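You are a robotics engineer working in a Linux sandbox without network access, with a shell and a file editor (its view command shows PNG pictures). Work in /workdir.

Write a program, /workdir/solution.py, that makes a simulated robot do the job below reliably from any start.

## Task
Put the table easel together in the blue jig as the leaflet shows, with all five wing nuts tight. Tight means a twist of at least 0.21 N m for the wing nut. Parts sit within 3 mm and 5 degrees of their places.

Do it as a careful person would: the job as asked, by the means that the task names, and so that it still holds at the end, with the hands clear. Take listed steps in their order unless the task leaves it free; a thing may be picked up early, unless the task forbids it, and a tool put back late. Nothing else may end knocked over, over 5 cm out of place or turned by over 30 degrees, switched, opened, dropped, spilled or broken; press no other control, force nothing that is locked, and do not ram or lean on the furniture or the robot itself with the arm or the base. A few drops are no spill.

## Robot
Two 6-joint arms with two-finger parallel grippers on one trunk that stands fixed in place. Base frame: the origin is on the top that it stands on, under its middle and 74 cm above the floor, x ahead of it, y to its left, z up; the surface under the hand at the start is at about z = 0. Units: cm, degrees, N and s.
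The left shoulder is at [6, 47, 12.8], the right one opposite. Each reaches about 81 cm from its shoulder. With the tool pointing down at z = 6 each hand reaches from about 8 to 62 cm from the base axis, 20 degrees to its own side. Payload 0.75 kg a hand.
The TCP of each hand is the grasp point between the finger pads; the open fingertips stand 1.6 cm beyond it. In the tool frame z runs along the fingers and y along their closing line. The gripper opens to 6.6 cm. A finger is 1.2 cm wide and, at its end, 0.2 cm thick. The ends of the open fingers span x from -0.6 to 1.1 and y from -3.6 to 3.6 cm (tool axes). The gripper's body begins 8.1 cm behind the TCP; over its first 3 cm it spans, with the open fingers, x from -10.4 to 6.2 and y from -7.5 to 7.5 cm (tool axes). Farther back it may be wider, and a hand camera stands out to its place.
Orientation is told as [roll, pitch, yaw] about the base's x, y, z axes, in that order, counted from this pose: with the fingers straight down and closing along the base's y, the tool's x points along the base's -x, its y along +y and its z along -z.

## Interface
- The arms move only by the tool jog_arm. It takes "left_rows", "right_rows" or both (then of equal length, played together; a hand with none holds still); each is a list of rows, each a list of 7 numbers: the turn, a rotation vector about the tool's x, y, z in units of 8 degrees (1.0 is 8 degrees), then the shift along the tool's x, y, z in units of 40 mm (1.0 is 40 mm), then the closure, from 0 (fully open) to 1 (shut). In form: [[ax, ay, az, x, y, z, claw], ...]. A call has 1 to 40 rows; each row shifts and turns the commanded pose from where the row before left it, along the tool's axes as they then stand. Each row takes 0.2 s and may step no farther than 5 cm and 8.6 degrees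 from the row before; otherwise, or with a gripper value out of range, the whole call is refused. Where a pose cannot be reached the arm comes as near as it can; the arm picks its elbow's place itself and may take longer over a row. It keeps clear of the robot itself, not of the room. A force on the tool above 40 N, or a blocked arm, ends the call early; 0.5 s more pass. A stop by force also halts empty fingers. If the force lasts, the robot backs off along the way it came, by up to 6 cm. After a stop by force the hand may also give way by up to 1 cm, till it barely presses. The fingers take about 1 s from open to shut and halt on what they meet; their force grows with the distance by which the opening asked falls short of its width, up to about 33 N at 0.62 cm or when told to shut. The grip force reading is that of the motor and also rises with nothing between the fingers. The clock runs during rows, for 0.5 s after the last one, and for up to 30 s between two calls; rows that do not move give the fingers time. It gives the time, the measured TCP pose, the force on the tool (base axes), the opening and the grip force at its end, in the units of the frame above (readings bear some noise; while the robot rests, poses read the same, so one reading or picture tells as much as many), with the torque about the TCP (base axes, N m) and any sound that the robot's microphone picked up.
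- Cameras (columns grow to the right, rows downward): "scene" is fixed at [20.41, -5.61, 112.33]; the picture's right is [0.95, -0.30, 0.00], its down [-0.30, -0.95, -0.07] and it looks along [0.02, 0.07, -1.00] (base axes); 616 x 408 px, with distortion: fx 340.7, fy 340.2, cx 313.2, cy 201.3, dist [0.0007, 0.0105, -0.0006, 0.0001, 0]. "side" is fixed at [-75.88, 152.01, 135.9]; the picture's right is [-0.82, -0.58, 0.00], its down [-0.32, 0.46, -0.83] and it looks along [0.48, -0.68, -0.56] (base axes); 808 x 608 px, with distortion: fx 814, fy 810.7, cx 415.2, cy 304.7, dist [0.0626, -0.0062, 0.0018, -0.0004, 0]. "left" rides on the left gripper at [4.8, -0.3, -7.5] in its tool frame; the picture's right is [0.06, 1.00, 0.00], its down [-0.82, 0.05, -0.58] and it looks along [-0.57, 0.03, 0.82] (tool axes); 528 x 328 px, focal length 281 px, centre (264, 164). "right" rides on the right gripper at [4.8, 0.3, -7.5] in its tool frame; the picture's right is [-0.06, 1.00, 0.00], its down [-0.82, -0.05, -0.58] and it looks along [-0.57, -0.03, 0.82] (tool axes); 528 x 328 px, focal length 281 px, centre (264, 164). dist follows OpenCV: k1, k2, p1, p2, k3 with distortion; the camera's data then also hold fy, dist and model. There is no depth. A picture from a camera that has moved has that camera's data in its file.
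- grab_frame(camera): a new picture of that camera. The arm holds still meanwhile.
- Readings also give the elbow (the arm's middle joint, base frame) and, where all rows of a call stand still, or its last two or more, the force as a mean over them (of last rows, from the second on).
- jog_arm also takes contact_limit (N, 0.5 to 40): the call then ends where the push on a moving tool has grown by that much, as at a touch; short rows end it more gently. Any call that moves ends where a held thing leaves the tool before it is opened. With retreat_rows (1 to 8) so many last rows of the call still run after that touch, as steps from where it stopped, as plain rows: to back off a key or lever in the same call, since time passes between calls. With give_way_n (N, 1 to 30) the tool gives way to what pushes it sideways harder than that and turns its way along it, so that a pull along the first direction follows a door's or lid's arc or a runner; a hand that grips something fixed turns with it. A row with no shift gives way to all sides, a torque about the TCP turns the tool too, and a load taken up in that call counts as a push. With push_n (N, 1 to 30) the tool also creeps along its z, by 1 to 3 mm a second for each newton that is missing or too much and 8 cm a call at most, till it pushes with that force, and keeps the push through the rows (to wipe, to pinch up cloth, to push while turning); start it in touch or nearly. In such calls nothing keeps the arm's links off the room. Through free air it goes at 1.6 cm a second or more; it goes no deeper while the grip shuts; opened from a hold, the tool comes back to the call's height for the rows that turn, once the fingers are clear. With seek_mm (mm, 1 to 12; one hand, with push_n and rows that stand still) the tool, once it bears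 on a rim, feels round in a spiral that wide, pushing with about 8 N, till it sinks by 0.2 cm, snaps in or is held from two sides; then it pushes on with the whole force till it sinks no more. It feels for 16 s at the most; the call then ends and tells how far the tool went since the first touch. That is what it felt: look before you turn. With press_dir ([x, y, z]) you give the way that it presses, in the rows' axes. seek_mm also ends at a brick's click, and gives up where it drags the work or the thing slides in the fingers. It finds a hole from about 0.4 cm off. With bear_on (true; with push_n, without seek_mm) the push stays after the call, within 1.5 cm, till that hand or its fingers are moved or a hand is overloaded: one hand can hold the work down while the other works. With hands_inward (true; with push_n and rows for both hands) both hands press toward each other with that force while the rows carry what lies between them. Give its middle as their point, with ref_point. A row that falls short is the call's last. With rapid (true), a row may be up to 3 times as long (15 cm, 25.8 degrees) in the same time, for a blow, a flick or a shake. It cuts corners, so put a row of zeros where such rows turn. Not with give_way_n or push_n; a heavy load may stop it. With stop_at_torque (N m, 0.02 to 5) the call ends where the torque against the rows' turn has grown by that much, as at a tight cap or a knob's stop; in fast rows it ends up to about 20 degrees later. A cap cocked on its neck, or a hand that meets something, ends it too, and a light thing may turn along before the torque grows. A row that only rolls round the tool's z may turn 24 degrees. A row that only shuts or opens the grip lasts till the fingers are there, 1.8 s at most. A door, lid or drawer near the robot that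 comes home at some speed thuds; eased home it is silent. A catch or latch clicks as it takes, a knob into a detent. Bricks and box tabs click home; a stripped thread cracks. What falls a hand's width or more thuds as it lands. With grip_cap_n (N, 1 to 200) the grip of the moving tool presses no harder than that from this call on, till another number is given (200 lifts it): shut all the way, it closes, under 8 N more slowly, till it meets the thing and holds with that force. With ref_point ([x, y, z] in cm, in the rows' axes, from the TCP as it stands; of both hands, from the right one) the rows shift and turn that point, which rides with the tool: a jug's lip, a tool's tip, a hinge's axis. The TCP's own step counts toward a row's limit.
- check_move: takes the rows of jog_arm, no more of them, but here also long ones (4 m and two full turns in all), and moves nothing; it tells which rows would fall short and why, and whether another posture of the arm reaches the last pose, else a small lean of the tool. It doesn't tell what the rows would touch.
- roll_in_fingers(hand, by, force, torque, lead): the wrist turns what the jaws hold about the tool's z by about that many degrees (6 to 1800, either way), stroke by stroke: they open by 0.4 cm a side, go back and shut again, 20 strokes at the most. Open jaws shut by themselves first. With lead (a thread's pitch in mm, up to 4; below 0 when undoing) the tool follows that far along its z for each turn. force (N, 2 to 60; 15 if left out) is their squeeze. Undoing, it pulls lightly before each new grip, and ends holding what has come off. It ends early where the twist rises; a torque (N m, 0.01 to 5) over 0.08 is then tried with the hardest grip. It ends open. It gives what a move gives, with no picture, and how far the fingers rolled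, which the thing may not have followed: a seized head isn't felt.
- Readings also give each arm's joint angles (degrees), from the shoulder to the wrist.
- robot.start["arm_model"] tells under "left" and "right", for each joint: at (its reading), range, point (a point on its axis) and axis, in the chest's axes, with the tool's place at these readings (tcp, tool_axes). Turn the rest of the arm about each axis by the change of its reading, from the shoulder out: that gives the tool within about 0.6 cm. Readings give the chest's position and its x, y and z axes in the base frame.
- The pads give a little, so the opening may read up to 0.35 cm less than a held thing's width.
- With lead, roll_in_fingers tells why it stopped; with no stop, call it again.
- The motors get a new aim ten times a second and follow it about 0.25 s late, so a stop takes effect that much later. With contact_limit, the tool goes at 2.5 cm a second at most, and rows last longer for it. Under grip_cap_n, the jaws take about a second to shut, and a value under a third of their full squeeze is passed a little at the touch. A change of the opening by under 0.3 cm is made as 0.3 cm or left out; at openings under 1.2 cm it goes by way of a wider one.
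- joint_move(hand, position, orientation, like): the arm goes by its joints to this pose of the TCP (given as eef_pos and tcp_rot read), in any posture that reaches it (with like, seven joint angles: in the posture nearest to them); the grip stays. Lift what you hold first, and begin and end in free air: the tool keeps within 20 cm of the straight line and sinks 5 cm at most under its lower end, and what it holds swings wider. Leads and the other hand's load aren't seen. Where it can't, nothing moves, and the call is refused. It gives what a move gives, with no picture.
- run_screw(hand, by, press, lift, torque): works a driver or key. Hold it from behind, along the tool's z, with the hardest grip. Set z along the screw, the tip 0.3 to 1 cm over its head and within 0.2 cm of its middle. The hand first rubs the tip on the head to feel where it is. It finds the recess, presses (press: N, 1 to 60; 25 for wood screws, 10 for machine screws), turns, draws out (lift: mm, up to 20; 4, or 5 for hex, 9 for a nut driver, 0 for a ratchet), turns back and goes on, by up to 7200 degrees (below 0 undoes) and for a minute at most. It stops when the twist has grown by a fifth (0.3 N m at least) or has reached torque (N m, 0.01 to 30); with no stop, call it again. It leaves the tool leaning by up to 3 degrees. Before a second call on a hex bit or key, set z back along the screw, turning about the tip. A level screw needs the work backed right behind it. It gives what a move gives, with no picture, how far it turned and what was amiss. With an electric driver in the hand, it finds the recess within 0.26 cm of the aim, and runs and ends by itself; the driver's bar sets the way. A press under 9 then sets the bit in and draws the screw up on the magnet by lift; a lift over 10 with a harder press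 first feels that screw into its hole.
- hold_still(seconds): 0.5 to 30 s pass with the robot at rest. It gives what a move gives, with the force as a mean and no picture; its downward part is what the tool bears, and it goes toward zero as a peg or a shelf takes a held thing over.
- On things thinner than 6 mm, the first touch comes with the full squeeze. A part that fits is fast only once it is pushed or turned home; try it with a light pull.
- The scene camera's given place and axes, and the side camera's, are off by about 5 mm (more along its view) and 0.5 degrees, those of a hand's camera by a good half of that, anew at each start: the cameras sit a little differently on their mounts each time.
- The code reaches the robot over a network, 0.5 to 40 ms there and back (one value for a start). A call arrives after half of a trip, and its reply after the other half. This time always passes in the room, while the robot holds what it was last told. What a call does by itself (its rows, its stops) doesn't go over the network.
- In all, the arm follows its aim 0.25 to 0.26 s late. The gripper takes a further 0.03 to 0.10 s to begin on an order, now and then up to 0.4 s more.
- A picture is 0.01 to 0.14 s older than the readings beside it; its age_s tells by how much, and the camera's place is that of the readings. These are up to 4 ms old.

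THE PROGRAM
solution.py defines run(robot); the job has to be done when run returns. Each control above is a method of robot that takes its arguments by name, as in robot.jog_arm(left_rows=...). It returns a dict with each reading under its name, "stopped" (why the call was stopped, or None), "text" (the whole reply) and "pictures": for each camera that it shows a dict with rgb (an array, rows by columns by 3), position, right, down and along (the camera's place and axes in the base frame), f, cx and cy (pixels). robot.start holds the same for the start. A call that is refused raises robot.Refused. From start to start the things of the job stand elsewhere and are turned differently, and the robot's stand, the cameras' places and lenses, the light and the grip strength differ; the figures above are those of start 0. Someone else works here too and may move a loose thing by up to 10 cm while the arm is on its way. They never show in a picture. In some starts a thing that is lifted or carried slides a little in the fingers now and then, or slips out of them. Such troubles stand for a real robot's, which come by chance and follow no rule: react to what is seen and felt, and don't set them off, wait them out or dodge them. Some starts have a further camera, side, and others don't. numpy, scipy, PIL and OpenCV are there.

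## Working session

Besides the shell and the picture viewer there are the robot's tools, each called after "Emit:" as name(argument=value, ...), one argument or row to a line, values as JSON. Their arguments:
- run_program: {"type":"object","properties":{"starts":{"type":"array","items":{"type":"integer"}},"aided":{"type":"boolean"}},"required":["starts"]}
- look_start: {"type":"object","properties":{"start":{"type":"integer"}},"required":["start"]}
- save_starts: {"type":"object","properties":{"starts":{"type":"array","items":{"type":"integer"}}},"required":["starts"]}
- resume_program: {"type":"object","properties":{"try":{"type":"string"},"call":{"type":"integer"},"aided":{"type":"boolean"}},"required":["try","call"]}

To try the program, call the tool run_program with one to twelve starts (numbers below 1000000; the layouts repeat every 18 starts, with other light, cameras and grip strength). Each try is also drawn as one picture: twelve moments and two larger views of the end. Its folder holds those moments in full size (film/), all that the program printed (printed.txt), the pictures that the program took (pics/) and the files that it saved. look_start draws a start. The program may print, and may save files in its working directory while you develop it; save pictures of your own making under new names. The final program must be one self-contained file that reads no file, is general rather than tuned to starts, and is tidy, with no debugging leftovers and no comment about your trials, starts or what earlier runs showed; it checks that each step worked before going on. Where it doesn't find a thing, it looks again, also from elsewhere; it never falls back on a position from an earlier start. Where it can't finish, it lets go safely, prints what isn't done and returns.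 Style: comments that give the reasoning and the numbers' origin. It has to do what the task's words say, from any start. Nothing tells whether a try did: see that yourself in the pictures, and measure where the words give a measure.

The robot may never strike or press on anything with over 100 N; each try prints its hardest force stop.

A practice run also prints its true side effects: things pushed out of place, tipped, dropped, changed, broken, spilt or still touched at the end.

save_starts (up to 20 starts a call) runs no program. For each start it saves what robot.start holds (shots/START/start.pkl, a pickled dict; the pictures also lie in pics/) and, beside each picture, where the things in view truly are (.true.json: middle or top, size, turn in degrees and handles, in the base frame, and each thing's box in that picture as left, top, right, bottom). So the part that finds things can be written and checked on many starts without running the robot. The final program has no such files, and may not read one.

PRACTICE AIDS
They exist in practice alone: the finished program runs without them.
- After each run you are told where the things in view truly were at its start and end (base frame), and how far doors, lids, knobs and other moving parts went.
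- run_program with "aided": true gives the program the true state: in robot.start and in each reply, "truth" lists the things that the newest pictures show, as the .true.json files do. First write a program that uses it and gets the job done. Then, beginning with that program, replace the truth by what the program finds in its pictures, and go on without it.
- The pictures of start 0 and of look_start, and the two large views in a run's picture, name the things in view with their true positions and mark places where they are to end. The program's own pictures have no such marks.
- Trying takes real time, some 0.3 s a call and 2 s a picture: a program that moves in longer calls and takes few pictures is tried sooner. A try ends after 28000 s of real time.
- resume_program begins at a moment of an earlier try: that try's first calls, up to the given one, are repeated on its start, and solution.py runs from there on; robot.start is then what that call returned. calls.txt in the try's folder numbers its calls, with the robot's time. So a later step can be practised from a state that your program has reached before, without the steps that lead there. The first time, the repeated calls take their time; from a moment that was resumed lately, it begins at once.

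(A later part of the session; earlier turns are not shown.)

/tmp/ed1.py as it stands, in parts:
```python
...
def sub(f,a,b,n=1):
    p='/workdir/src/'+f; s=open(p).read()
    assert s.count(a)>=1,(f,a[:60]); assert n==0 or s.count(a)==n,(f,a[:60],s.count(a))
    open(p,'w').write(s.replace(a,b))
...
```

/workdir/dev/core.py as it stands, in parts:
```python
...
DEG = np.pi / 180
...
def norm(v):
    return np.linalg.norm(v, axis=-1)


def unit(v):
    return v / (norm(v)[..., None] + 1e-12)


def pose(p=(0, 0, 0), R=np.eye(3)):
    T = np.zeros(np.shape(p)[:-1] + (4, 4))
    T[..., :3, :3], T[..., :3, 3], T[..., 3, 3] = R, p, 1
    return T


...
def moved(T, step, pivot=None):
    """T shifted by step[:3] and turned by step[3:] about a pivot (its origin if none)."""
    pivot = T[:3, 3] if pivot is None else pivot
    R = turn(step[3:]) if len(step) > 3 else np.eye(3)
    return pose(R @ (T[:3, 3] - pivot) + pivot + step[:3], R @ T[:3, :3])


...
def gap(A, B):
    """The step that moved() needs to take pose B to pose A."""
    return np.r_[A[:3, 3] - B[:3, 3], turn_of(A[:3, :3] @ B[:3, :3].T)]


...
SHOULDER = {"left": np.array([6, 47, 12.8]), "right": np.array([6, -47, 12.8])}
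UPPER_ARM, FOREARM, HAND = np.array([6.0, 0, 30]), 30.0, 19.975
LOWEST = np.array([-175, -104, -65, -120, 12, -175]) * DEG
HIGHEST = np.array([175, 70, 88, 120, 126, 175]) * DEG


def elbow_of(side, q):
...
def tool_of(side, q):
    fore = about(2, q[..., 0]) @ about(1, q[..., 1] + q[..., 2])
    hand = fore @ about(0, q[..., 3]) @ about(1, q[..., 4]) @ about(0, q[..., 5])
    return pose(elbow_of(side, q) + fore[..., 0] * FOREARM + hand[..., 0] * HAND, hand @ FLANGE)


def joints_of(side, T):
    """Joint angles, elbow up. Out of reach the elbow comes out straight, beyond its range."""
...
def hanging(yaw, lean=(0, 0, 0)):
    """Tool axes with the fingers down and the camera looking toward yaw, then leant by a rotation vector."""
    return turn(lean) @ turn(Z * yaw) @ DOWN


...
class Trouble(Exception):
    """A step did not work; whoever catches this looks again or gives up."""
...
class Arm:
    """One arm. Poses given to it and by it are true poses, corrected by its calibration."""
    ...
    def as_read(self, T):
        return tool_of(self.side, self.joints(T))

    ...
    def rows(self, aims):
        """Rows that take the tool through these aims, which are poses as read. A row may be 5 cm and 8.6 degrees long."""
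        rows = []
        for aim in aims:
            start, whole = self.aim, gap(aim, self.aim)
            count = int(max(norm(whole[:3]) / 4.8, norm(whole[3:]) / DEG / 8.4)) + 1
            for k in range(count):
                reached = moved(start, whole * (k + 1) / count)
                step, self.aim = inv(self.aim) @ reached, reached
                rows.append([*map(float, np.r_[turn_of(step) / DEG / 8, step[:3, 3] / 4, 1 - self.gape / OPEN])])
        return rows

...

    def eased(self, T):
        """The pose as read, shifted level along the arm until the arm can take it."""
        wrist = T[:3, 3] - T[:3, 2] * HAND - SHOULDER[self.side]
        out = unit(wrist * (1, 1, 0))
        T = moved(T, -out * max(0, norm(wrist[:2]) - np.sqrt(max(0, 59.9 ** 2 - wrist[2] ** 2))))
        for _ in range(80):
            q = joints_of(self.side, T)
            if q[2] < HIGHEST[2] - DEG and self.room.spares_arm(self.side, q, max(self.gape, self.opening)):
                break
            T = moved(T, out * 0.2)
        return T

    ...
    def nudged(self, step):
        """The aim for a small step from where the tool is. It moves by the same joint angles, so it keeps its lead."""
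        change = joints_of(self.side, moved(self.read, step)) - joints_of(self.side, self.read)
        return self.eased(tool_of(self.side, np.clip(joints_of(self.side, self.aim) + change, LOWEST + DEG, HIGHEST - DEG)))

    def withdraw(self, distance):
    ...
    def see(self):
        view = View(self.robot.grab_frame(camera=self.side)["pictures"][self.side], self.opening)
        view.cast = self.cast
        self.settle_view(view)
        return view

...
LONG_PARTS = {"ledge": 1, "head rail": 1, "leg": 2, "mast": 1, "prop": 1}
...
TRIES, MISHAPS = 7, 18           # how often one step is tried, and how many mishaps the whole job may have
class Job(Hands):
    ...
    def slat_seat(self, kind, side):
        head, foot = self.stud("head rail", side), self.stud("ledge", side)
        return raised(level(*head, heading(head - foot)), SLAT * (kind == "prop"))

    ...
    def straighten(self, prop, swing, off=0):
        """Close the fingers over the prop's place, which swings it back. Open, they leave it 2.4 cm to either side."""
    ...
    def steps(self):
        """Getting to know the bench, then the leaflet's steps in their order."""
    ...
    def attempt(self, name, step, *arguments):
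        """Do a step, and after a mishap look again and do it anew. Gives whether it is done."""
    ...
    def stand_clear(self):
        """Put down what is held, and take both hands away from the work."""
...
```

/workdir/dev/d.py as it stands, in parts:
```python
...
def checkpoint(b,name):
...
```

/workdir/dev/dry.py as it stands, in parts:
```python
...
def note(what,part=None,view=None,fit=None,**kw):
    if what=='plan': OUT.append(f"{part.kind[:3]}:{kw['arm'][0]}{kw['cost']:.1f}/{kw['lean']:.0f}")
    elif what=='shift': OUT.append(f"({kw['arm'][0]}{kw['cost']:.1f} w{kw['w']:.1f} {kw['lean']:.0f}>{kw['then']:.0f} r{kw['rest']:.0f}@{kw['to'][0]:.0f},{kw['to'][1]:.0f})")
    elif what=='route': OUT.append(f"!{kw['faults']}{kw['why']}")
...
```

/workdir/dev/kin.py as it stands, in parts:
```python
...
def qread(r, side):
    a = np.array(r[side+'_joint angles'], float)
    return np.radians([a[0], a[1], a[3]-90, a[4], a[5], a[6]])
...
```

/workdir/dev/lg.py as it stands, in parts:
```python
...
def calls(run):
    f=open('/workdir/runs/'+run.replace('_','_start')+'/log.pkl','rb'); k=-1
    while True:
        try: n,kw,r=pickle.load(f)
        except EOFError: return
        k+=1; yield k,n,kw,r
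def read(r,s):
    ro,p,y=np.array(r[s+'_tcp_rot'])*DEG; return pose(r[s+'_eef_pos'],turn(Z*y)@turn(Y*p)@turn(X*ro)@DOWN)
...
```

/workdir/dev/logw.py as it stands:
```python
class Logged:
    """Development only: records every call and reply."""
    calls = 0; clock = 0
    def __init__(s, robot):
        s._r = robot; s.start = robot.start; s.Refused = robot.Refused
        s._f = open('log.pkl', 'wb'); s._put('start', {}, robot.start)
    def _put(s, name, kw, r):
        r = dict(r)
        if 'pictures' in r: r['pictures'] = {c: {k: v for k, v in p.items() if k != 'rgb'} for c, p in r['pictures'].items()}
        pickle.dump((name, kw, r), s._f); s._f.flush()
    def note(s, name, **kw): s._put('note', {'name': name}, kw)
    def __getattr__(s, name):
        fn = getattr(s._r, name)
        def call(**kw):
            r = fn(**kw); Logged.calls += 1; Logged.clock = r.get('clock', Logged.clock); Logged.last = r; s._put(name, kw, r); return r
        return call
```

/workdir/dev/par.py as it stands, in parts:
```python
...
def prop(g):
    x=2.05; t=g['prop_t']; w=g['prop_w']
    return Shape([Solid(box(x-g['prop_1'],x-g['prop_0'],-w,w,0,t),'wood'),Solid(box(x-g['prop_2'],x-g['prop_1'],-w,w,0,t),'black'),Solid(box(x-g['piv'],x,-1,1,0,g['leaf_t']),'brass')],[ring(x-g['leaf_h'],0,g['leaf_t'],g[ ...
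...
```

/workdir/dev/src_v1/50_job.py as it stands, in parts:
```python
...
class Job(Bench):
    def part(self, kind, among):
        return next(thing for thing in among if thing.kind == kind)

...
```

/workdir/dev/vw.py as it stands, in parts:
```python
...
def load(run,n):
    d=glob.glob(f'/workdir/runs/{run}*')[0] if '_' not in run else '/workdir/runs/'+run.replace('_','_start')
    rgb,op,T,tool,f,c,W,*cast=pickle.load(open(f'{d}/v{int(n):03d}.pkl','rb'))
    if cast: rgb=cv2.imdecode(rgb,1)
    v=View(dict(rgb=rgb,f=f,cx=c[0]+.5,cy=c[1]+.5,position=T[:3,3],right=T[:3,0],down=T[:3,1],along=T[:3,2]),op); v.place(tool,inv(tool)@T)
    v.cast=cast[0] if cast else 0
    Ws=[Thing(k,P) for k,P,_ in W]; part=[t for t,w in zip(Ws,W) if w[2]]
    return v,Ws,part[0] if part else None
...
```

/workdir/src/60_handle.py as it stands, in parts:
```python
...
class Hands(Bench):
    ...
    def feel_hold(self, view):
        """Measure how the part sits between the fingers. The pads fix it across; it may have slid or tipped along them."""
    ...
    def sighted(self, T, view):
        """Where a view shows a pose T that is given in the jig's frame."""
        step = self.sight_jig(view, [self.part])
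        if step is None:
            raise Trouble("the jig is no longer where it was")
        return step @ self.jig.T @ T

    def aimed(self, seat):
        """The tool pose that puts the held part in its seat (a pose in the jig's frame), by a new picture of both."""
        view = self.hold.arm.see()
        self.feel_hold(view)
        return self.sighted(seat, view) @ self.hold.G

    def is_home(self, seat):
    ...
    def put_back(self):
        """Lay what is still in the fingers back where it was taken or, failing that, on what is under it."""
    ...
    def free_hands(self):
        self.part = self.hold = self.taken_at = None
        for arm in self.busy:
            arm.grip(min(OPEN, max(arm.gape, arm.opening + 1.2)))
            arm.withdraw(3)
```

```bash
cd /workdir && cat dev/d.py dev/e7.py dev/build.py dev/lg.py; sed -n 225,275p runs/029_start195/notes.txt | cut -c1-330
```

```text
import os,time,traceback
np.set_printoptions(precision=2,suppress=True,linewidth=220)
_notes=open('notes.txt','w'); _B=[None]; _n=[0]
NAME={'picture ledge':'ledge','head rail':'head rail','easel leg':'leg','easel mast':'mast','hinged prop':'prop','thick washer':'washer','wing nut':'nut','rail board':'rail board','leg board':'leg board','easel jig':'jig'}
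def _fmt(k,v):
    if isinstance(v,np.ndarray) and v.shape==(6,): v=np.r_[v[:3],v[3:]/DEG]
    if isinstance(v,np.ndarray): return k+'='+','.join(f'{x:.2f}' for x in v.ravel())
    return f'{k}={v:.2f}' if isinstance(v,float) else f'{k}={v}'
def dump(view,part=None):
    _n[0]+=1; W=_B[0].world(part)+([part] if part else [])
    pickle.dump((cv2.imencode('.png',view.rgb)[1],view.opening,view.T,view.tool,view.f,view.centre,[(t.kind,t.T,t is part) for t in W],view.cast),open(f'v{_n[0]:03d}.pkl','wb')); return f'#{_n[0]}'
def note(what,part=None,view=None,fit=None,**kw):
    s=f'[{Logged.calls}|{Logged.clock:.0f}s] {what} '+(part.kind+' ' if part else '')
    if fit is not None: s+=f'{fit.score:.2f}/{fit.count} '
    if view is not None: s+=dump(view,part)+' '
    _notes.write(s+' '.join(_fmt(k,v) for k,v in kw.items())+'\n'); _notes.flush()
def true_things(truth,jigT):
    j=[t for t in truth if t['name']=='easel jig'][0]; C=jigT@inv(level(*j['centre'][:2],0,(j['yaw']+90)*DEG)); out=[]
    for t in truth:
        k=NAME.get(t['name'])
        if not k or k=='jig': continue
        yaw=(t['yaw']+(0 if k in('ledge','head rail','nut','washer') else 90))*DEG; R=turn(Z*yaw)
        if k=='nut' or t['tilt']>60: R=R@turn(X*t['tilt']*DEG)
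        m=SHAPES[k].middle.copy()
        if k=='prop': m=np.array([-1.02,0,.4])
        if k=='rail board': m[2]=.95
        out.append(Thing(k,C@pose(np.array(t['centre'])-R@m,R)))
    return out
def layout_truth(n):
    import json,glob
    T={}
    for f in glob.glob(f'/workdir/shots/{n}/pics/000_*.true.json'):
        for t in json.load(open(f))['things']: T[t['name'],tuple(t['centre'])]=t
    if n==7:
        for t in pickle.load(open('/workdir/dev/truth7.pkl','rb')): T[t['name'],tuple(t['centre'])]=t
    if not any(k[0]=='easel jig' for k in T): T[0]=dict(name='easel jig',yaw=-90,tilt=0,centre=(35.5,-6.6,2) if n in(2,3,7,16) else (35.5,-1.6,2) if n in(4,13,15,17) else (25.5,-6.6,2) if n in(9,10,14) else (30.5,-1.6,2))
    return list(T.values())
def seed(b,robot):
    th=true_things(layout_truth(int(os.getcwd().split('start')[-1].split('_')[0])%18),b.jig.T)
    b.boards=[t for t in th if 'board' in t.kind]; b.loose=[t for t in th if 'board' not in t.kind]
def checkpoint(b,name):
    st={k:v for k,v in b.__dict__.items() if k not in('arms','left','right','busy','room','part','hold')}
    st['_arms']={a.side:{k:v for k,v in a.__dict__.items() if k not in('robot','room')} for a in b.arms}; st['_busy']=[a.side for a in b.busy]; st['_room']=b.room.jig
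    def enc(v):
        if isinstance(v,Thing): return ('Thing',id(v),v.kind,v.T)
        if isinstance(v,list): return [enc(x) for x in v]
        if isinstance(v,dict): return {k:enc(x) for k,x in v.items()}
        return v
    st['_n']=_n[0]
    pickle.dump(enc(st),open(f'ck_{name}.pkl','wb')); note('CHECKPOINT '+name)
def restore(b,path):
    seen={}
    def dec(v):
        if isinstance(v,tuple) and len(v)==4 and isinstance(v[0],str) and v[0]=='Thing': return seen.setdefault(v[1],Thing(v[2],v[3]))
        if isinstance(v,list): return [dec(x) for x in v]
        if isinstance(v,dict): return {k:dec(x) for k,x in v.items()}
        return v
    st=dec(pickle.load(open(path,'rb')))
    for a in b.arms: a.__dict__.update(st['_arms'][a.side])
    b.busy={a for a in b.arms if a.side in st['_busy']}; b.room.jig=st['_room']
    b.__dict__.update({k:v for k,v in st.items() if k[0]!='_'})
def run(robot):
    import traceback
    if not {'left','right'}<=set(robot.start.get('pictures',{})): robot.start['pictures']=pickle.load(open('/workdir/shots/0/start.pkl','rb'))['pictures']
    robot=Logged(robot); b=_B[0]=Job(robot); t0=time.time()
    try: main(b,robot)
    except BaseException: _notes.write(traceback.format_exc(limit=-3))
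    note('end',real=time.time()-t0)
def tr(name,near,r=3):
    for t in Logged.last.get('truth') or []:
        if name in(t['name'],NAME.get(t['name'])) and norm(np.array(t['centre'][:2])-near[:2])<r: return f"{t['centre']}y{t['yaw']}t{t['tilt']}".replace(' ','')
def nominal(b):
    for t in b.built:
        if t.kind in('ledge','head rail'):
            x,z=(LEDGE_X,PLATE) if t.kind=='ledge' else (HEAD_X,RISER); t.T=level(x,0,z,90*DEG)
    J=level(*b.jig.T[:2,3],0,heading(b.jig.T[:3,0])); old=b.jig.T; b.jig.T=J
    for t in b.built:
        if t.kind in('ledge','head rail'): t.T=J@t.T
    for t in b.built:
        if t.kind in('leg','mast','prop'): t.T=b.slat_seat(int(np.sign(round(app(inv(J),t.T[:3,3])[1]/4))),SLAT*(t.kind=='prop'))
def truth_now(b,kind):
    n=int(os.getcwd().split('start')[-1].split('_')[0])%18
    j=[t for t in layout_truth(n) if t['name']=='easel jig']
    return [t for t in true_things(j+[t for t in Logged.last.get('truth') or [] if t['name']!='easel jig'],b.jig.T) if t.kind==kind]
def why_route(a,route,points):
    aims=np.array(a.course(route,3)); q=joints_of(a.side,aims); sw=app(a.as_true(aims),points); o=~a.room.open_at(sw)
    return f"q{np.flatnonzero(((q<LOWEST)|(q>HIGHEST)).any(0))} wall{sw[o][:1].round()} head{a.room.relief.headroom(sw,1).min():.1f}"
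CAP=2500
class Enough(BaseException): pass
_play=Arm.play
def _capped(s,*a,**k):
    if Logged.clock>CAP: raise Enough()
    return _play(s,*a,**k)
Arm.play=_capped
def main(b,robot): rest(b,-4)
def rest(b,first):
    n=int(os.getcwd().split('start')[-1].split('_')[0])
    if n%3==0:
        old=b.stroke; count=[0]
        def stroke(*a,**k):
            count[0]+=1
            if count[0]==(2 if n%2 else 6): raise Trouble('practice: break off')
            return old(*a,**k)
        b.stroke=stroke
    for k,(name,step,*args) in enumerate(b.steps(),-4):
        if k<first: continue
        if not b.attempt(name,step,*args):
            note('GAVE UP',step=name); b.put_back(); b.free_hands()
            if k<7 or b.troubles>MISHAPS: break
        elif k>=-1:
            keep=b.__dict__.pop('stroke',None); checkpoint(b,str(k+1))
            if keep: b.stroke=keep
    b.stand_clear()
import sys,glob,re
parts=sorted(glob.glob('/workdir/src/*.py'))
src=''.join(open(f).read() for f in parts)
open('/workdir/dev/core.py','w').write(src)
if len(sys.argv)>1 and sys.argv[1]!='core':
    if sys.argv[1]!='final':
        src+='\n'+open('/workdir/dev/logw.py').read().replace('class Logged','import pickle\nclass Logged')
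        for x in sys.argv[1:]: src+='\n'+open(f'/workdir/dev/{x}.py').read()
    else:
        src=''.join(l for l in src.splitlines(True) if not re.match(r'\s*(if .*: )?(note|dump)\(',l))
        assert not re.search(r'\b(note|dump|tr|why_route)\(|traceback',src)
    open('/workdir/solution.py','w').write(src)
    compile(src,'solution.py','exec')
"""lg.py run first last [side]: per-call readings"""
import sys,pickle,numpy as np
from core import *
np.set_printoptions(precision=2,suppress=True,linewidth=220)
def calls(run):
    f=open('/workdir/runs/'+run.replace('_','_start')+'/log.pkl','rb'); k=-1
    while True:
        try: n,kw,r=pickle.load(f)
        except EOFError: return
        k+=1; yield k,n,kw,r
def read(r,s):
    ro,p,y=np.array(r[s+'_tcp_rot'])*DEG; return pose(r[s+'_eef_pos'],turn(Z*y)@turn(Y*p)@turn(X*ro)@DOWN)
if __name__=='__main__':
    a,b=int(sys.argv[2]),int(sys.argv[3]); step=int(sys.argv[4]) if len(sys.argv)>4 else 1
    for k,n,kw,r in calls(sys.argv[1]):
        if k>b: break
        if k<a or (k-a)%step: continue
        if n!='jog_arm': print(k,n,[(t['name'][:6],t['centre'],t.get('yaw')) for t in r.get('truth') or [] if t['name']=='easel jig' or t['centre'][2]>6.2]); continue
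        s='left' if 'left_rows' in kw else 'right'; R=np.array(kw[s+'_rows'])
        print(k,len(R),np.array(r[s+'_eef_pos']),'F',np.array(r[s+'_force']),'M',r[s+'_ft_torque'][2],'op',r[s+'_opening'],'q5 %.0f'%(joints_of(s,read(r,s))[5]/DEG),'d',R[:,3:6].sum(0)*4,(r['stopped'] or '')[:50])
[1632|2387s] gripped nut short=0.01 opening=3.11 miss=0.10,-0.12,-0.00,-0.46,0.13,0.27 pressed=0.21 F=5.90
[1645|2404s] laid nut short=0.29 pressed=0.17 opening=3.11 F=9.10
[1651|2417s] nut? nut #133 rating=2.54 score=0.91 rest=0.08 p=37.89,-37.51,1.98 tilt=0.03 roll=0.02 tr=[36.9,-37.7,2.0]y0.0t0
[1651|2417s] plan nut arm=right cost=1.29 at=0.02,0.00,1.76 lean=7.02 then=7.00 rest=0.00 to=27.35,8.28,7.58 w=1.36 open=3.16
[1653|2424s] hover nut 0.71/62 #135 area=2.11 moved=0.05,-0.01,-0.00
[1671|2442s] gripped nut short=-0.05 opening=1.26 miss=-0.19,0.49,0.04,-0.27,0.41,0.67 pressed=0.34 F=3.80
[1674|2449s] held nut 0.75/48 #136 marks=0.79 G=-0.07,-0.00,-0.06,-0.13,-2.69,-0.42
[1676|2450s] held nut 0.62/48 #137 marks=0.67 G=0.00,0.00,-0.02,0.07,0.92,-0.65
[1677|2451s] lowered nut short=-0.20 miss=0.89,1.62,0.20,5.57,-1.94,-1.14 force=-7.80,-19.20,-3.30 pressed=0.03
[1678|2451s] held nut 0.52/48 #138 marks=0.58 G=-0.00,-0.00,-0.00,0.07,0.32,0.01
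[1678|2451s] aside aside=1.83 tr=[25.8,6.5,7.2]y75.0t7
[1680|2454s] held nut 0.67/48 #139 marks=0.67 G=0.02,-0.01,-0.02,-0.09,-0.97,0.38
[1681|2454s] held nut 0.65/48 #140 marks=0.65 G=0.00,0.00,-0.02,-0.07,-0.32,0.11
[1681|2454s] lowered nut short=-3.15 miss=2.55,5.13,3.15,17.97,-7.17,-0.87 force=-4.50,-9.00,1.70 pressed=0.00
[1682|2454s] held nut 0.67/48 #141 marks=0.67 G=0.01,0.00,-0.02,-0.07,0.09,0.01
[1682|2454s] aside aside=5.75 tr=[23.9,2.8,4.1]y76.0t21
[1684|2457s] held nut 0.89/9 #142 marks=0.88 G=0.00,-0.00,0.01,0.01,0.21,-0.56
[1685|2457s] held nut 0.89/9 #143 marks=0.88 G=0.00,-0.00,0.01,0.01,0.24,-0.07
[1685|2457s] lowered nut short=-3.42 miss=3.67,9.30,3.43,32.22,-13.08,-0.97 force=9.10,22.20,-1.50 pressed=0.00
[1686|2457s] held nut 0.89/9 #144 marks=0.88 G=0.00,0.00,0.01,0.00,0.20,0.08
[1686|2457s] aside aside=9.98 tr=[22.8,-1.5,3.7]y77.0t36
[1688|2460s] held nut 1.00/12 #145 marks=1.00 G=0.01,0.00,-0.01,-0.06,0.14,-0.04
[1689|2460s] held nut 1.00/11 #146 marks=1.00 G=-0.00,0.00,-0.01,-0.06,-0.11,-0.05
[1689|2460s] lowered nut short=-3.24 miss=3.91,9.50,3.24,33.57,-13.54,-1.00 force=5.30,13.50,-3.90 pressed=0.00
[1690|2460s] held nut 0.92/13 #147 marks=0.92 G=0.01,0.00,0.01,-0.05,0.14,-0.01
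[1690|2460s] aside aside=10.27 tr=[22.6,-1.8,4.0]y77.0t37
[1692|2463s] held nut 1.00/13 #148 marks=1.00 G=0.01,0.00,-0.01,-0.03,0.30,-0.14
[1693|2463s] held nut 1.00/14 #149 marks=1.00 G=-0.02,0.00,-0.01,-0.04,-0.58,-0.11
[1693|2463s] lowered nut short=-3.08 miss=3.85,9.59,3.08,33.02,-13.48,-1.25 force=5.00,14.30,-3.00 pressed=0.00
[1694|2463s] held nut 1.00/13 #150 marks=1.00 G=0.02,0.00,-0.01,-0.03,0.35,0.25
[1694|2463s] aside aside=10.34 tr=[22.6,-1.9,4.1]y77.0t37
[1696|2466s] held nut 1.00/10 #151 marks=1.00 G=-0.00,-0.00,-0.01,-0.04,-0.04,-0.18
[1697|2466s] held nut 1.00/10 #152 marks=1.00 G=-0.00,-0.00,-0.01,-0.04,-0.03,-0.06
[1697|2466s] lowered nut short=-3.76 miss=3.81,9.56,3.76,34.21,-13.99,-1.47 force=2.30,9.40,-3.30 pressed=0.00
[1698|2466s] held nut 1.00/10 #153 marks=1.00 G=0.00,0.00,-0.01,-0.04,-0.05,0.07
[1698|2466s] aside aside=10.30 tr=[22.7,-1.9,3.4]y77.0t38
[1699|2469s] TROUBLE step=the ledge's left nut why=the nut does not go into its seat
[1701|2471s] route faults=3 n=2 why=q[4] wall[] head4.0
[1704|2475s] route faults=6 n=2 why=q[4] wall[] head1.8
[1707|2478s] laid nut short=-0.49 pressed=0.00 opening=1.26 F=-2.10
[1711|2485s] route faults=12 n=2 why=q[4] wall[] head8.0
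[1712|2487s] TROUBLE step=the ledge's left nut why=the right arm was stopped: out of reach
[1714|2490s] route faults=3 n=2 why=q[4] wall[] head6.1
[1715|2491s] TROUBLE step=the ledge's left nut why=the right arm was stopped: out of reach
[1717|2494s] route faults=6 n=2 why=q[4] wall[] head6.5
[1718|2495s] TROUBLE step=the ledge's left nut why=the right arm was stopped: out of reach
[1720|2498s] route faults=3 n=4 why=q[4] wall[] head7.1
Traceback (most recent call last):
  File "solution.py", line 1000, in travel
    self.follow(self.course([here, *best[1], T], step))
    ~~~~~~~~~~~^^^^^^^^^^^^^^^^^^^^^^^^^^^^^^^^^^^^^^^^
```

```bash
cd /workdir/dev && cat > lg5.py <<'EOF'
"""lg5.py run first last: per-call readings with joints and texts"""
from lg import *
a,b=int(sys.argv[2]),int(sys.argv[3])
for k,n,kw,r in calls(sys.argv[1]):
    if k>b: break
    if k<a or n!='jog_arm': continue
    s='left' if 'left_rows' in kw else 'right'; R=np.array(kw[s+'_rows'])
    print(k,len(R),np.array(r[s+'_eef_pos']),np.array(r[s+'_tcp_rot']),'q',np.array(r[s+'_joint angles']),'mine',(joints_of(s,read(r,s))/DEG).round(0),'d',R[:,3:6].sum(0)*4,(r['stopped'] or '')[:50], r['text'][:int(sys.argv[4])].replace('\n',' ') if len(sys.argv)>4 else '')
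EOF
python lg5.py 029_195 1670 1688 330
```

```text
1670 2 [ 37.07 -38.03   2.72] [-1.  -4.9 -0.1] q [ 17.6   4.2   0.  126.7  -3.4  44.8  20.1] mine [18.  4. 37. -3. 45. 20.] d [0.01 0.01 0.17]  clock: 2440.4 left_eef_pos: [29.5, 35.44, 23.81] left_tcp_rot: [-0.6, -4.7, -18.8] left_force: [0.1, 0.2, -0.2] left_ft_torque: [0.0, 0.0, -0.03] left_opening: 6.58 left_grip_force: 0.1 left_joint angles: [26.2, -21.5, 0.0, 109.9, 0.0, 86.9, 7.4] left_elbow: [1.1, 49.41, 42.9] right_eef_pos: [37.07, -38.03, 2.72] right_tcp_rot: 
1671 2 [ 37.17 -38.56   2.73] [-1.3 -4.8 -0.4] q [ 16.8   4.2   0.  126.7  -3.8  45.   19.9] mine [17.  4. 37. -4. 45. 20.] d [-0.03 -0.02 -0.33]  clock: 2441.8 left_eef_pos: [29.5, 35.44, 23.81] left_tcp_rot: [-0.6, -4.7, -18.8] left_force: [0.9, -0.3, 0.3] left_ft_torque: [-0.02, -0.01, 0.01] left_opening: 6.58 left_grip_force: 0.0 left_joint angles: [26.2, -21.5, 0.0, 109.9, 0.0, 86.9, 7.4] left_elbow: [1.1, 49.41, 42.9] right_eef_pos: [37.17, -38.56, 2.73] right_tcp_ro
1672 6 [ 36.46 -38.29   4.75] [-1.8 -3.1  0. ] q [ 17.6   1.6   0.  125.1  -3.4  51.   19.8] mine [18.  2. 35. -3. 51. 20.] d [-0.24 -0.17 -2.99]  clock: 2443.5 left_eef_pos: [29.5, 35.44, 23.81] left_tcp_rot: [-0.6, -4.7, -18.8] left_force: [0.0, 0.5, 0.3] left_ft_torque: [-0.01, -0.02, 0.03] left_opening: 6.58 left_grip_force: 0.0 left_joint angles: [26.2, -21.5, 0.0, 109.9, 0.0, 86.9, 7.4] left_elbow: [1.1, 49.41, 42.9] right_eef_pos: [36.46, -38.29, 4.75] right_tcp_rot
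1673 26 [27.01  7.46 11.51] [-1.  -5.  74.7] q [69.1 50.5  0.  31.7 -0.5 92.9 -5.7] mine [ 69.  50. -58.  -1.  93.  -6.] d [-17.51  40.08  -5.86]  clock: 2449.3 left_eef_pos: [29.5, 35.44, 23.81] left_tcp_rot: [-0.6, -4.7, -18.8] left_force: [-0.3, 0.2, -0.5] left_ft_torque: [0.01, -0.03, 0.0] left_opening: 6.58 left_grip_force: 0.1 left_joint angles: [26.2, -21.5, 0.0, 109.9, 0.0, 86.9, 7.4] left_elbow: [1.1, 49.41, 42.9] right_eef_pos: [27.01, 7.46, 11.51] right_tcp_rot:
1675 2 [26.46  5.9   8.16] [-0.2  3.2 74.6] q [69.  54.9  0.  29.6 -0.5 98.8 -5.6] mine [ 69.  55. -60.  -1.  99.  -6.] d [ 1.98 -0.01  3.3 ]  clock: 2450.4 left_eef_pos: [29.5, 35.44, 23.81] left_tcp_rot: [-0.6, -4.7, -18.8] left_force: [-0.4, 0.6, 1.7] left_ft_torque: [0.0, -0.01, 0.02] left_opening: 6.58 left_grip_force: 0.1 left_joint angles: [26.2, -21.5, 0.0, 109.9, 0.0, 86.9, 7.4] left_elbow: [1.1, 49.41, 42.9] right_eef_pos: [26.46, 5.9, 8.16] right_tcp_rot: [-
1677 2 [26.45  5.89  8.09] [-0.1  3.3 74.6] q [69.  55.   0.  29.5 -0.5 98.8 -5.6] mine [ 69.  55. -60.  -0.  99.  -6.] d [-0.01 -0.    0.12]  clock: 2451.4 left_eef_pos: [29.5, 35.44, 23.81] left_tcp_rot: [-0.6, -4.7, -18.8] left_force: [0.1, -0.2, -0.2] left_ft_torque: [0.0, 0.02, 0.01] left_opening: 6.58 left_grip_force: 0.0 left_joint angles: [26.2, -21.5, 0.0, 109.9, 0.0, 86.9, 7.4] left_elbow: [1.1, 49.41, 42.9] right_eef_pos: [26.45, 5.89, 8.09] right_tcp_rot: [
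1679 7 [24.75  2.42  5.16] [ 1.6 17.6 75.2] q [ 69.3  60.    0.   27.1  -0.2 110.7  -5.7] mine [ 69.  60. -63.  -0. 111.  -6.] d [3.67 0.35 3.92]  clock: 2453.5 left_eef_pos: [29.5, 35.44, 23.81] left_tcp_rot: [-0.6, -4.7, -18.8] left_force: [-1.1, -0.2, 0.2] left_ft_torque: [-0.01, 0.0, 0.03] left_opening: 6.58 left_grip_force: 0.0 left_joint angles: [26.2, -21.5, 0.0, 109.9, 0.0, 86.9, 7.4] left_elbow: [1.1, 49.41, 42.9] right_eef_pos: [24.75, 2.42, 5.16] right_tcp_rot: 
1683 11 [23.65 -1.69  4.86] [ 3.4 32.4 75.4] q [ 68.8  62.8   0.   26.4  -0.2 123.5  -5.8] mine [ 69.  62. -63.  -0. 123.  -6.] d [4.58 0.46 0.53]  clock: 2456.7 left_eef_pos: [29.5, 35.44, 23.81] left_tcp_rot: [-0.6, -4.7, -18.8] left_force: [-0.1, 0.0, 0.5] left_ft_torque: [0.0, -0.01, 0.02] left_opening: 6.58 left_grip_force: 0.0 left_joint angles: [26.2, -21.5, 0.0, 109.9, 0.0, 86.9, 7.4] left_elbow: [1.1, 49.41, 42.9] right_eef_pos: [23.65, -1.69, 4.86] right_tcp_rot: 
1687 11 [23.45 -1.91  5.06] [ 3.4 33.6 75.5] q [ 68.9  63.2   0.   25.6  -0.3 125.1  -5.6] mine [ 69.  63. -64.  -0. 125.  -6.] d [0.33 0.02 0.04]  clock: 2459.8 left_eef_pos: [29.5, 35.44, 23.81] left_tcp_rot: [-0.6, -4.7, -18.8] left_force: [0.0, 0.6, -1.0] left_ft_torque: [0.01, 0.0, 0.01] left_opening: 6.58 left_grip_force: 0.2 left_joint angles: [26.2, -21.5, 0.0, 109.9, 0.0, 86.9, 7.4] left_elbow: [1.1, 49.41, 42.9] right_eef_pos: [23.45, -1.91, 5.06] right_tcp_rot: [
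```

```bash
cd /workdir && cat /tmp/ed1.py && cat > /tmp/p1.py <<'EOF'
import sys; sys.path.insert(0,'/tmp')
from ed1 import *
f='/workdir/src/40_arm.py'
sub(f,'''        for aim in aims:
            start, whole = self.aim, gap(aim, self.aim)
''','''        for aim in aims:
            # An aim past a joint's range would stop the call, and might do so for every way out of an odd posture.
            aim = tool_of(self.side, np.clip(joints_of(self.side, aim), LOWEST + DEG, HIGHEST - DEG))
            start, whole = self.aim, gap(aim, self.aim)
''')
sub(f,'''    def eased(self, T):
        """The pose as read, shifted level along the arm until the arm can take it."""
        wrist = T[:3, 3] - T[:3, 2] * HAND - SHOULDER[self.side]
        out = unit(wrist * (1, 1, 0))
        T = moved(T, -out * max(0, norm(wrist[:2]) - np.sqrt(max(0, 59.9 ** 2 - wrist[2] ** 2))))
        for _ in range(80):
''','''    def overreach(self, T):
        """For a pose as read: the level direction along the arm, and how far along it the wrist lies beyond SPAN."""
        wrist = T[:3, 3] - T[:3, 2] * HAND - SHOULDER[self.side]
        return unit(wrist * (1, 1, 0)), norm(wrist[:2]) - np.sqrt(max(0, SPAN ** 2 - wrist[2] ** 2))

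    def drawn_in(self, T):
        out, beyond = self.overreach(T)
        return moved(T, -out * max(0, beyond))

    def eased(self, T):
        """The pose as read, shifted level along the arm until the arm can take it."""
        T, out = self.drawn_in(T), self.overreach(T)[0]
        for _ in range(80):
''')
sub(f,'''        change = joints_of(self.side, moved(self.read, step)) - joints_of(self.side, self.read)
        return self.eased(tool_of(self.side, np.clip(joints_of(self.side, self.aim) + change, LOWEST + DEG, HIGHEST - DEG)))
''','''        change = joints_of(self.side, self.drawn_in(moved(self.read, step))) - joints_of(self.side, self.read)
        return self.eased(tool_of(self.side, joints_of(self.side, self.aim) + change))
''')
f='/workdir/src/10_space.py'
sub(f,'''HIGHEST = np.array([175, 70, 88, 120, 126, 175]) * DEG
''','''HIGHEST = np.array([175, 70, 88, 120, 126, 175]) * DEG
SPAN = 59.9      # from shoulder to wrist, with the elbow 4 degrees short of its range's end
''')
f='/workdir/src/60_handle.py'
sub(f,'''        view = self.hold.arm.see()
        self.feel_hold(view)
        return self.sighted(seat, view) @ self.hold.G
''','''        arm, view = self.hold.arm, self.hold.arm.see()
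        self.feel_hold(view)
        goal = self.sighted(seat, view)
        # At the end of the arm's reach a small part may as well go on a few degrees askew.
        out, beyond = arm.overreach(arm.as_read(goal @ self.hold.G))
        askew = np.clip((beyond + 0.7) / HAND, 0, 4 * DEG) * (self.part.kind not in LONG_PARTS)
        return moved(goal, np.r_[0, 0, 0, np.cross(out, Z) * askew]) @ self.hold.G
''')
EOF
python /tmp/p1.py && python dev/build.py core && cd dev && cat > t47.py <<'EOF'
from core import *
import pickle
np.set_printoptions(precision=2,suppress=True)
class R: start=pickle.load(open('/workdir/shots/0/start.pkl','rb'))
b=Job(R); a=b.right
T=pose((27.35,8.28,9),hanging(75*DEG))
out,beyond=a.overreach(T); print(out,beyond)
T2=moved(T,np.r_[0,0,0,np.cross(out,Z)*4*DEG]); print(a.overreach(T2))
print(a.overreach(a.as_read(T)), a.overreach(a.as_read(T2)))
EOF
python t47.py
```

```text
import re
def sub(f,a,b,n=1):
    p='/workdir/src/'+f; s=open(p).read()
    assert s.count(a)>=1,(f,a[:60]); assert n==0 or s.count(a)==n,(f,a[:60],s.count(a))
    open(p,'w').write(s.replace(a,b))
def between(f,a,b,new):
    p='/workdir/src/'+f; s=open(p).read(); i=s.index(a); j=s.index(b,i) if b else len(s)
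    open(p,'w').write(s[:i]+new+s[j:])Traceback (most recent call last):
  File "/tmp/p1.py", line 4, in <module>
    sub(f,'''        for aim in aims:
    ~~~^^^^^^^^^^^^^^^^^^^^^^^^^^^^^^
                start, whole = self.aim, gap(aim, self.aim)
                ^^^^^^^^^^^^^^^^^^^^^^^^^^^^^^^^^^^^^^^^^^^
    ...<3 lines>...
                start, whole = self.aim, gap(aim, self.aim)
                ^^^^^^^^^^^^^^^^^^^^^^^^^^^^^^^^^^^^^^^^^^^
    ''')
    ^^^^
  File "/tmp/ed1.py", line 3, in sub
    p='/workdir/src/'+f; s=open(p).read()
                           ~~~~^^^
FileNotFoundError: [Errno 2] No such file or directory: '/workdir/src//workdir/src/40_arm.py'
python3.13: can't open file '/workdir/t47.py': [Errno 2] No such file or directory
```

```bash
cd /workdir && sed -i "s#f='/workdir/src/#f='#" /tmp/p1.py && python /tmp/p1.py && python dev/build.py core && cd dev && cat > t47.py <<'EOF'
from core import *
import pickle
np.set_printoptions(precision=2,suppress=True)
class R: start=pickle.load(open('/workdir/shots/0/start.pkl','rb'))
b=Job(R); a=b.right
T=pose((27.35,8.28,9),hanging(75*DEG))
out,beyond=a.overreach(T); print(out,beyond)
T2=moved(T,np.r_[0,0,0,np.cross(out,Z)*4*DEG]); print(a.overreach(T2))
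print(a.overreach(a.as_read(T)), a.overreach(a.as_read(T2)))
EOF
python t47.py
```

```text
[0.36 0.93 0.  ] 1.5848335410848051
(array([0.36, 0.93, 0.  ]), np.float64(0.17782385683744195))
(array([0.36, 0.93, 0.  ]), np.float64(0.7198202273615237)) (array([0.36, 0.93, 0.  ]), np.float64(0.17782385683744906))
```

```bash
cd /workdir && cat > dev/e7.py <<'EOF'
CAP=3300
class Enough(BaseException): pass
_play=Arm.play
def _capped(s,*a,**k):
    if Logged.clock>CAP: raise Enough()
    return _play(s,*a,**k)
Arm.play=_capped
def main(b,robot): rest(b,-4)
def rest(b,first):
    n=int(os.getcwd().split('start')[-1].split('_')[0])
    if n%9==0:
        old=Job.stroke; count=[0]
        def stroke(*a,**k):
            count[0]+=1
            if count[0]==(2 if n%2 else 6): raise Trouble('practice: break off')
            return old(*a,**k)
        Job.stroke=stroke
    if n%6==1:
        old2=Job.middle_nut; done=[]
        def middle_nut(b):
            if not done:
                done.append(1); prop=next(t for t in b.built if t.kind=='prop')
                b.straighten(prop,9*DEG,off=9*DEG); prop.T=b.slat_seat('prop',0); b.part=None
            old2(b)
        Job.middle_nut=middle_nut
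    for k,(name,step,*args) in enumerate(b.steps(),-4):
        if k<first: continue
        if not b.attempt(name,step,*args):
            note('GAVE UP',step=name); b.put_back(); b.free_hands()
            if k<7 or b.troubles>MISHAPS: break
        elif k>=-1: checkpoint(b,str(k+1))
    b.stand_clear()
EOF
cd dev && (time python dry.py 0 4 7) 2>&1 | tail -30 | cut -c1-220; (time python fake.py 11) 2>&1 | tail -12 | cut -c1-200
```

```text
0 led:r0.0/0 hea:r0.0/0 (l1.0 w2.0 0>0 r0@30,-2) leg:r0.0/0 leg:l0.0/0 mas:l0.0/0 pro:l0.0/0 was:r0.1/0 (r2.4 w3.2 30>53 r32@38,-28) nut:r0.0/0 (r3.2 w3.2 30>54 r39@38,-32) nut:r0.0/0 PUSH[0. 5. 0.]lean28 (r1.5 w3.2 22>2
4 led:r0.0/0 hea:r0.1/10 (l0.9 w2.0 0>0 r0@36,-2) leg:r0.0/0 leg:l0.2/10 mas:l0.0/0 pro:l0.3/0 !3q[] wall[[63. 26.  9.]] head2.6 was:r0.8/8 (r2.4 w3.2 0>0 r75@28,-26) (r2.3 w3.2 30>53 r32@32,-26) nut:r0.0/0 (r2.3 w3.2 30
7 (r1.3 w3.4 12>0 r90@36,-7) (r0.5 w0.5 50>40 r0@36,-7) led:r0.0/0 hea:r0.0/0 (l1.1 w2.0 0>0 r0@16,-7) leg:r0.0/0 leg:l0.0/0 mas:l0.3/20 pro:l0.8/20 was:r0.0/0 (r0.3 w3.2 0>0 r115@30,-30) (r2.9 w3.2 30>53 r32@34,-30) nut

real	0m10.672s
user	0m17.152s
sys	0m0.453s
Trouble with the middle nut: the nut does not go into its seat.
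11 the middle nut False 4746 4755
   TROUBLE {'step': "the ledge's left nut", 'why': 'the nut does not go into its seat'}
Trouble with the ledge's left nut: the nut does not go into its seat.
11 the ledge's left nut False 4944 4942
   TROUBLE {'step': "the head rail's left nut", 'why': 'the nut does not go into its seat'}
Trouble with the head rail's left nut: the nut does not go into its seat.
11 the head rail's left nut False 5184 5158

real	0m15.470s
user	0m15.260s
sys	0m0.176s
```

```bash
cd /workdir/dev && cat fake.py; python fake.py 11 2>&1 | head -40 | cut -c1-200
```

```text
"""smoke test of the motion code with an ideal robot"""
exec(open('/workdir/dev/dry.py').read().split("def one(n)")[0])
from scipy.spatial.transform import Rotation as Ro
def note(what,part=None,view=None,fit=None,**kw):
    if what in('TROUBLE','tight','route'): print('  ',what,kw)
def dump(*a): return ''
Logged.last={}
class Fake:
    class Refused(Exception): pass
    def __init__(s,b): s.b=b; s.T={a.side:a.read for a in b.arms}; s.op={a.side:6.6 for a in b.arms}; s.n=0; s.clock=0; s.calls=0
    def jog_arm(s,**kw):
        r=dict(stopped=None,text=''); M=0; s.calls+=1
        for side in s.T:
            for row in kw.get(side+'_rows',[]):
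                v=np.array(row); assert norm(v[3:6])*4<=5 and (norm(v[:3])*8<=8.6 or (not v[[0,1,3,4,5]].any() and abs(v[2])*8<=24)) and 0<=v[6]<=1,row
                s.T[side]=s.T[side]@pose(v[3:6]*4,turn(v[:3]*8*DEG)); s.op[side]=OPEN*(1-v[6]); s.clock+=.2
                q=joints_of(side,s.T[side])
                if ((q<LOWEST)|(q>HIGHEST)).any(): print('range',q/DEG)
            if 'stop_at_torque' in kw: s.n+=.5
            y,p,ro=Ro.from_matrix(s.T[side][:3,:3]@DOWN.T).as_euler('ZYX',degrees=True)
            r.update({side+'_tcp_rot':[ro,p,y],side+'_eef_pos':s.T[side][:3,3],side+'_opening':max(s.op[side],s.w),side+'_force':[0,0,0],side+'_ft_torque':[0,0,.5*(s.n>12)]})
        s.clock+=.5; return r
for n in map(int,sys.argv[1:]):
    b=make(n); F=Fake(b); F.w=0
    for a in b.arms: a.robot=F; a.see=lambda:None
    b.locate=lambda kind,avoid:min([t for t in b.loose if t.kind==kind],key=lambda t:norm(t.middle-b.jig.middle))
    b.refit=lambda v,p:True; b.feel_hold=lambda v:None; b.sight_jig=lambda *a,**k:np.eye(4); b.review=lambda *a:None; b.round_view=lambda p:()
    def examine(p):
        if tilt(p.T)>45: z=p.corners[:,2].min(); p.T=level(*p.T[:3,3],heading(p.T[:3,0]))@pose(R=turn(X*115*DEG*np.sign(p.T[2,1]))); p.T=raised(p.T,z-p.corners[:,2].min())
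        return p
    b.examine=examine; b.measure=lambda arm,kind,seat:Thing(kind,b.jig.T@seat)
    pick=b.pick
    def pk(part,hold): F.w=hold.width-.1; F.n=0; pick(part,hold)
    b.pick=pk; old=b.stroke; c=[0]
    def stroke(*a,**k):
        c[0]+=1
        if c[0] in(4,64): raise Trouble('practice')
        return old(*a,**k)
    b.stroke=stroke; sd=b.set_down; d=[0]
    def set_down(*a):
        d[0]+=1; sd(*a)
        if d[0]==3: raise Trouble('practice 2')
    b.set_down=set_down
    for st in b.steps()[4:]: print(n,st[0],b.attempt(*st),round(F.clock),F.calls)
    b.stand_clear()
11 the ledge True 48 44
11 the head rail True 95 87
   TROUBLE {'step': 'the right leg', 'why': 'the leg does not go into its seat'}
Trouble with the right leg: the leg does not go into its seat.
   TROUBLE {'step': 'the right leg', 'why': 'the leg does not go into its seat'}
Trouble with the right leg: the leg does not go into its seat.
   TROUBLE {'step': 'the right leg', 'why': 'the leg does not go into its seat'}
Trouble with the right leg: the leg does not go into its seat.
   TROUBLE {'step': 'the right leg', 'why': 'the leg does not go into its seat'}
Trouble with the right leg: the leg does not go into its seat.
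   TROUBLE {'step': 'the right leg', 'why': 'the leg does not go into its seat'}
Trouble with the right leg: the leg does not go into its seat.
   TROUBLE {'step': 'the right leg', 'why': 'the leg does not go into its seat'}
Trouble with the right leg: the leg does not go into its seat.
   TROUBLE {'step': 'the right leg', 'why': 'the leg does not go into its seat'}
Trouble with the right leg: the leg does not go into its seat.
11 the right leg False 1579 1581
   TROUBLE {'step': 'the left leg', 'why': 'the leg does not go into its seat'}
Trouble with the left leg: the leg does not go into its seat.
   TROUBLE {'step': 'the left leg', 'why': 'the leg does not go into its seat'}
Trouble with the left leg: the leg does not go into its seat.
   TROUBLE {'step': 'the left leg', 'why': 'the leg does not go into its seat'}
Trouble with the left leg: the leg does not go into its seat.
   TROUBLE {'step': 'the left leg', 'why': 'the leg does not go into its seat'}
Trouble with the left leg: the leg does not go into its seat.
   TROUBLE {'step': 'the left leg', 'why': 'the leg does not go into its seat'}
Trouble with the left leg: the leg does not go into its seat.
   TROUBLE {'step': 'the left leg', 'why': 'the leg does not go into its seat'}
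Trouble with the left leg: the leg does not go into its seat.
   TROUBLE {'step': 'the left leg', 'why': 'the leg does not go into its seat'}
Trouble with the left leg: the leg does not go into its seat.
11 the left leg False 3002 3023
   TROUBLE {'step': 'the mast', 'why': 'the mast does not go into its seat'}
Trouble with the mast: the mast does not go into its seat.
   TROUBLE {'step': 'the mast', 'why': 'the mast does not go into its seat'}
Trouble with the mast: the mast does not go into its seat.
   TROUBLE {'step': 'the mast', 'why': 'the mast does not go into its seat'}
Trouble with the mast: the mast does not go into its seat.
   TROUBLE {'step': 'the mast', 'why': 'the mast does not go into its seat'}
Trouble with the mast: the mast does not go into its seat.
```

```bash
cd /workdir/dev && sed -i "s/b.feel_hold=lambda v:None/b.feel_hold=lambda v:setattr(b.part,'T',b.hold.arm.T@inv(b.hold.G))/" fake.py && python fake.py 11 4 2 2>&1 | cut -c1-200 | head -70; cd .. && python dev/build.py d e7 && cp -r src src_035
```

```text
11 the ledge True 48 44
11 the head rail True 95 87
   TROUBLE {'step': 'the right leg', 'why': 'practice 2'}
Trouble with the right leg: practice 2.
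11 the right leg True 262 236
11 the left leg True 315 286
11 the mast True 366 336
11 the prop True 413 381
11 the washer True 462 424
   TROUBLE {'step': "the ledge's right nut", 'why': 'practice'}
Trouble with the ledge's right nut: practice.
   TROUBLE {'step': "the ledge's right nut", 'why': 'the nut does not get tight'}
Trouble with the ledge's right nut: the nut does not get tight.
   tight {'k': 0, 'M': np.float64(0.5), 'off': array([-0., -0.,  0.]), 'op': np.float64(1.5), 'lean': np.float64(0.0)}
11 the ledge's right nut True 709 618
   tight {'k': 11, 'M': np.float64(0.5), 'off': array([-0., -0.,  0.]), 'op': np.float64(1.5), 'lean': np.float64(0.0)}
11 the head rail's right nut True 875 732
   tight {'k': 11, 'M': np.float64(0.4987820251299135), 'off': array([ 0.,  0., -0.]), 'op': np.float64(1.5), 'lean': np.float64(3.9999999999979536)}
   TROUBLE {'step': 'the middle nut', 'why': 'Traceback (most recent call last):\n  File "<string>", line 2143, in attempt\n  File "<string>", line 2115, in middle_nut\n  File "<string>", line 2093, i
Trouble with the middle nut: <lambda>() takes 3 positional arguments but 4 were given.
   tight {'k': 0, 'M': np.float64(0.49878202512991254), 'off': array([ 0., -0., -0.]), 'op': np.float64(1.5), 'lean': np.float64(3.9999999999992895)}
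   TROUBLE {'step': 'the middle nut', 'why': 'Traceback (most recent call last):\n  File "<string>", line 2143, in attempt\n  File "<string>", line 2115, in middle_nut\n  File "<string>", line 2093, i
Trouble with the middle nut: <lambda>() takes 3 positional arguments but 4 were given.
   tight {'k': 0, 'M': np.float64(0.4987820251299122), 'off': array([ 0., -0., -0.]), 'op': np.float64(1.5), 'lean': np.float64(4.000000000000028)}
   TROUBLE {'step': 'the middle nut', 'why': 'Traceback (most recent call last):\n  File "<string>", line 2143, in attempt\n  File "<string>", line 2115, in middle_nut\n  File "<string>", line 2093, i
Trouble with the middle nut: <lambda>() takes 3 positional arguments but 4 were given.
   tight {'k': 0, 'M': np.float64(0.49878202512991265), 'off': array([ 0., -0., -0.]), 'op': np.float64(1.5), 'lean': np.float64(3.9999999999992326)}
   TROUBLE {'step': 'the middle nut', 'why': 'Traceback (most recent call last):\n  File "<string>", line 2143, in attempt\n  File "<string>", line 2115, in middle_nut\n  File "<string>", line 2093, i
Trouble with the middle nut: <lambda>() takes 3 positional arguments but 4 were given.
   tight {'k': 0, 'M': np.float64(0.49878202512991215), 'off': array([ 0., -0., -0.]), 'op': np.float64(1.5), 'lean': np.float64(4.000000000000028)}
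   TROUBLE {'step': 'the middle nut', 'why': 'Traceback (most recent call last):\n  File "<string>", line 2143, in attempt\n  File "<string>", line 2115, in middle_nut\n  File "<string>", line 2093, i
Trouble with the middle nut: <lambda>() takes 3 positional arguments but 4 were given.
   tight {'k': 0, 'M': np.float64(0.49878202512991276), 'off': array([ 0., -0., -0.]), 'op': np.float64(1.5), 'lean': np.float64(3.999999999999119)}
   TROUBLE {'step': 'the middle nut', 'why': 'Traceback (most recent call last):\n  File "<string>", line 2143, in attempt\n  File "<string>", line 2115, in middle_nut\n  File "<string>", line 2093, i
Trouble with the middle nut: <lambda>() takes 3 positional arguments but 4 were given.
   tight {'k': 0, 'M': np.float64(0.4987820251299122), 'off': array([ 0., -0., -0.]), 'op': np.float64(1.5), 'lean': np.float64(3.9999999999999716)}
   TROUBLE {'step': 'the middle nut', 'why': 'Traceback (most recent call last):\n  File "<string>", line 2143, in attempt\n  File "<string>", line 2115, in middle_nut\n  File "<string>", line 2093, i
Trouble with the middle nut: <lambda>() takes 3 positional arguments but 4 were given.
11 the middle nut False 1227 1004
   tight {'k': 11, 'M': np.float64(0.49878202512991426), 'off': array([ 0.,  0., -0.]), 'op': np.float64(1.5), 'lean': np.float64(3.9999999999963904)}
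11 the ledge's left nut True 1413 1127
   TROUBLE {'step': "the head rail's left nut", 'why': 'practice'}
Trouble with the head rail's left nut: practice.
   tight {'k': 3, 'M': np.float64(0.5), 'off': array([ 0., -0.,  0.]), 'op': np.float64(1.5), 'lean': np.float64(0.0)}
11 the head rail's left nut True 1645 1299
4 the ledge True 49 44
4 the head rail True 98 87
   TROUBLE {'step': 'the right leg', 'why': 'practice 2'}
Trouble with the right leg: practice 2.
4 the right leg True 260 234
4 the left leg True 318 283
4 the mast True 369 333
   route {'faults': 3, 'n': 4, 'why': 'q[] wall[[63. 26.  9.]] head2.6'}
4 the prop True 426 379
4 the washer True 475 422
   TROUBLE {'step': "the ledge's right nut", 'why': 'practice'}
Trouble with the ledge's right nut: practice.
   TROUBLE {'step': "the ledge's right nut", 'why': 'the nut does not get tight'}
Trouble with the ledge's right nut: the nut does not get tight.
   tight {'k': 0, 'M': np.float64(0.5), 'off': array([-0.,  0., -0.]), 'op': np.float64(1.5), 'lean': np.float64(0.0)}
4 the ledge's right nut True 723 617
   tight {'k': 11, 'M': np.float64(0.5), 'off': array([ 0.,  0., -0.]), 'op': np.float64(1.5), 'lean': np.float64(0.0)}
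4 the head rail's right nut True 888 731
   tight {'k': 11, 'M': np.float64(0.4924038765061078), 'off': array([-0., -0., -0.]), 'op': np.float64(1.5), 'lean': np.float64(9.999999999997385)}
   TROUBLE {'step': 'the middle nut', 'why': 'Traceback (most recent call last):\n  File "<string>", line 2143, in attempt\n  File "<string>", line 2115, in middle_nut\n  File "<string>", line 2093, i
Trouble with the middle nut: <lambda>() takes 3 positional arguments but 4 were given.
   tight {'k': 0, 'M': np.float64(0.49240387650610395), 'off': array([-0.,  0., -0.]), 'op': np.float64(1.5), 'lean': np.float64(9.999999999999858)}
   TROUBLE {'step': 'the middle nut', 'why': 'Traceback (most recent call last):\n  File "<string>", line 2143, in attempt\n  File "<string>", line 2115, in middle_nut\n  File "<string>", line 2093, i
Trouble with the middle nut: <lambda>() takes 3 positional arguments but 4 were given.
   tight {'k': 0, 'M': np.float64(0.4924038765061039), 'off': array([-0.,  0., -0.]), 'op': np.float64(1.5), 'lean': np.float64(9.999999999999972)}
```

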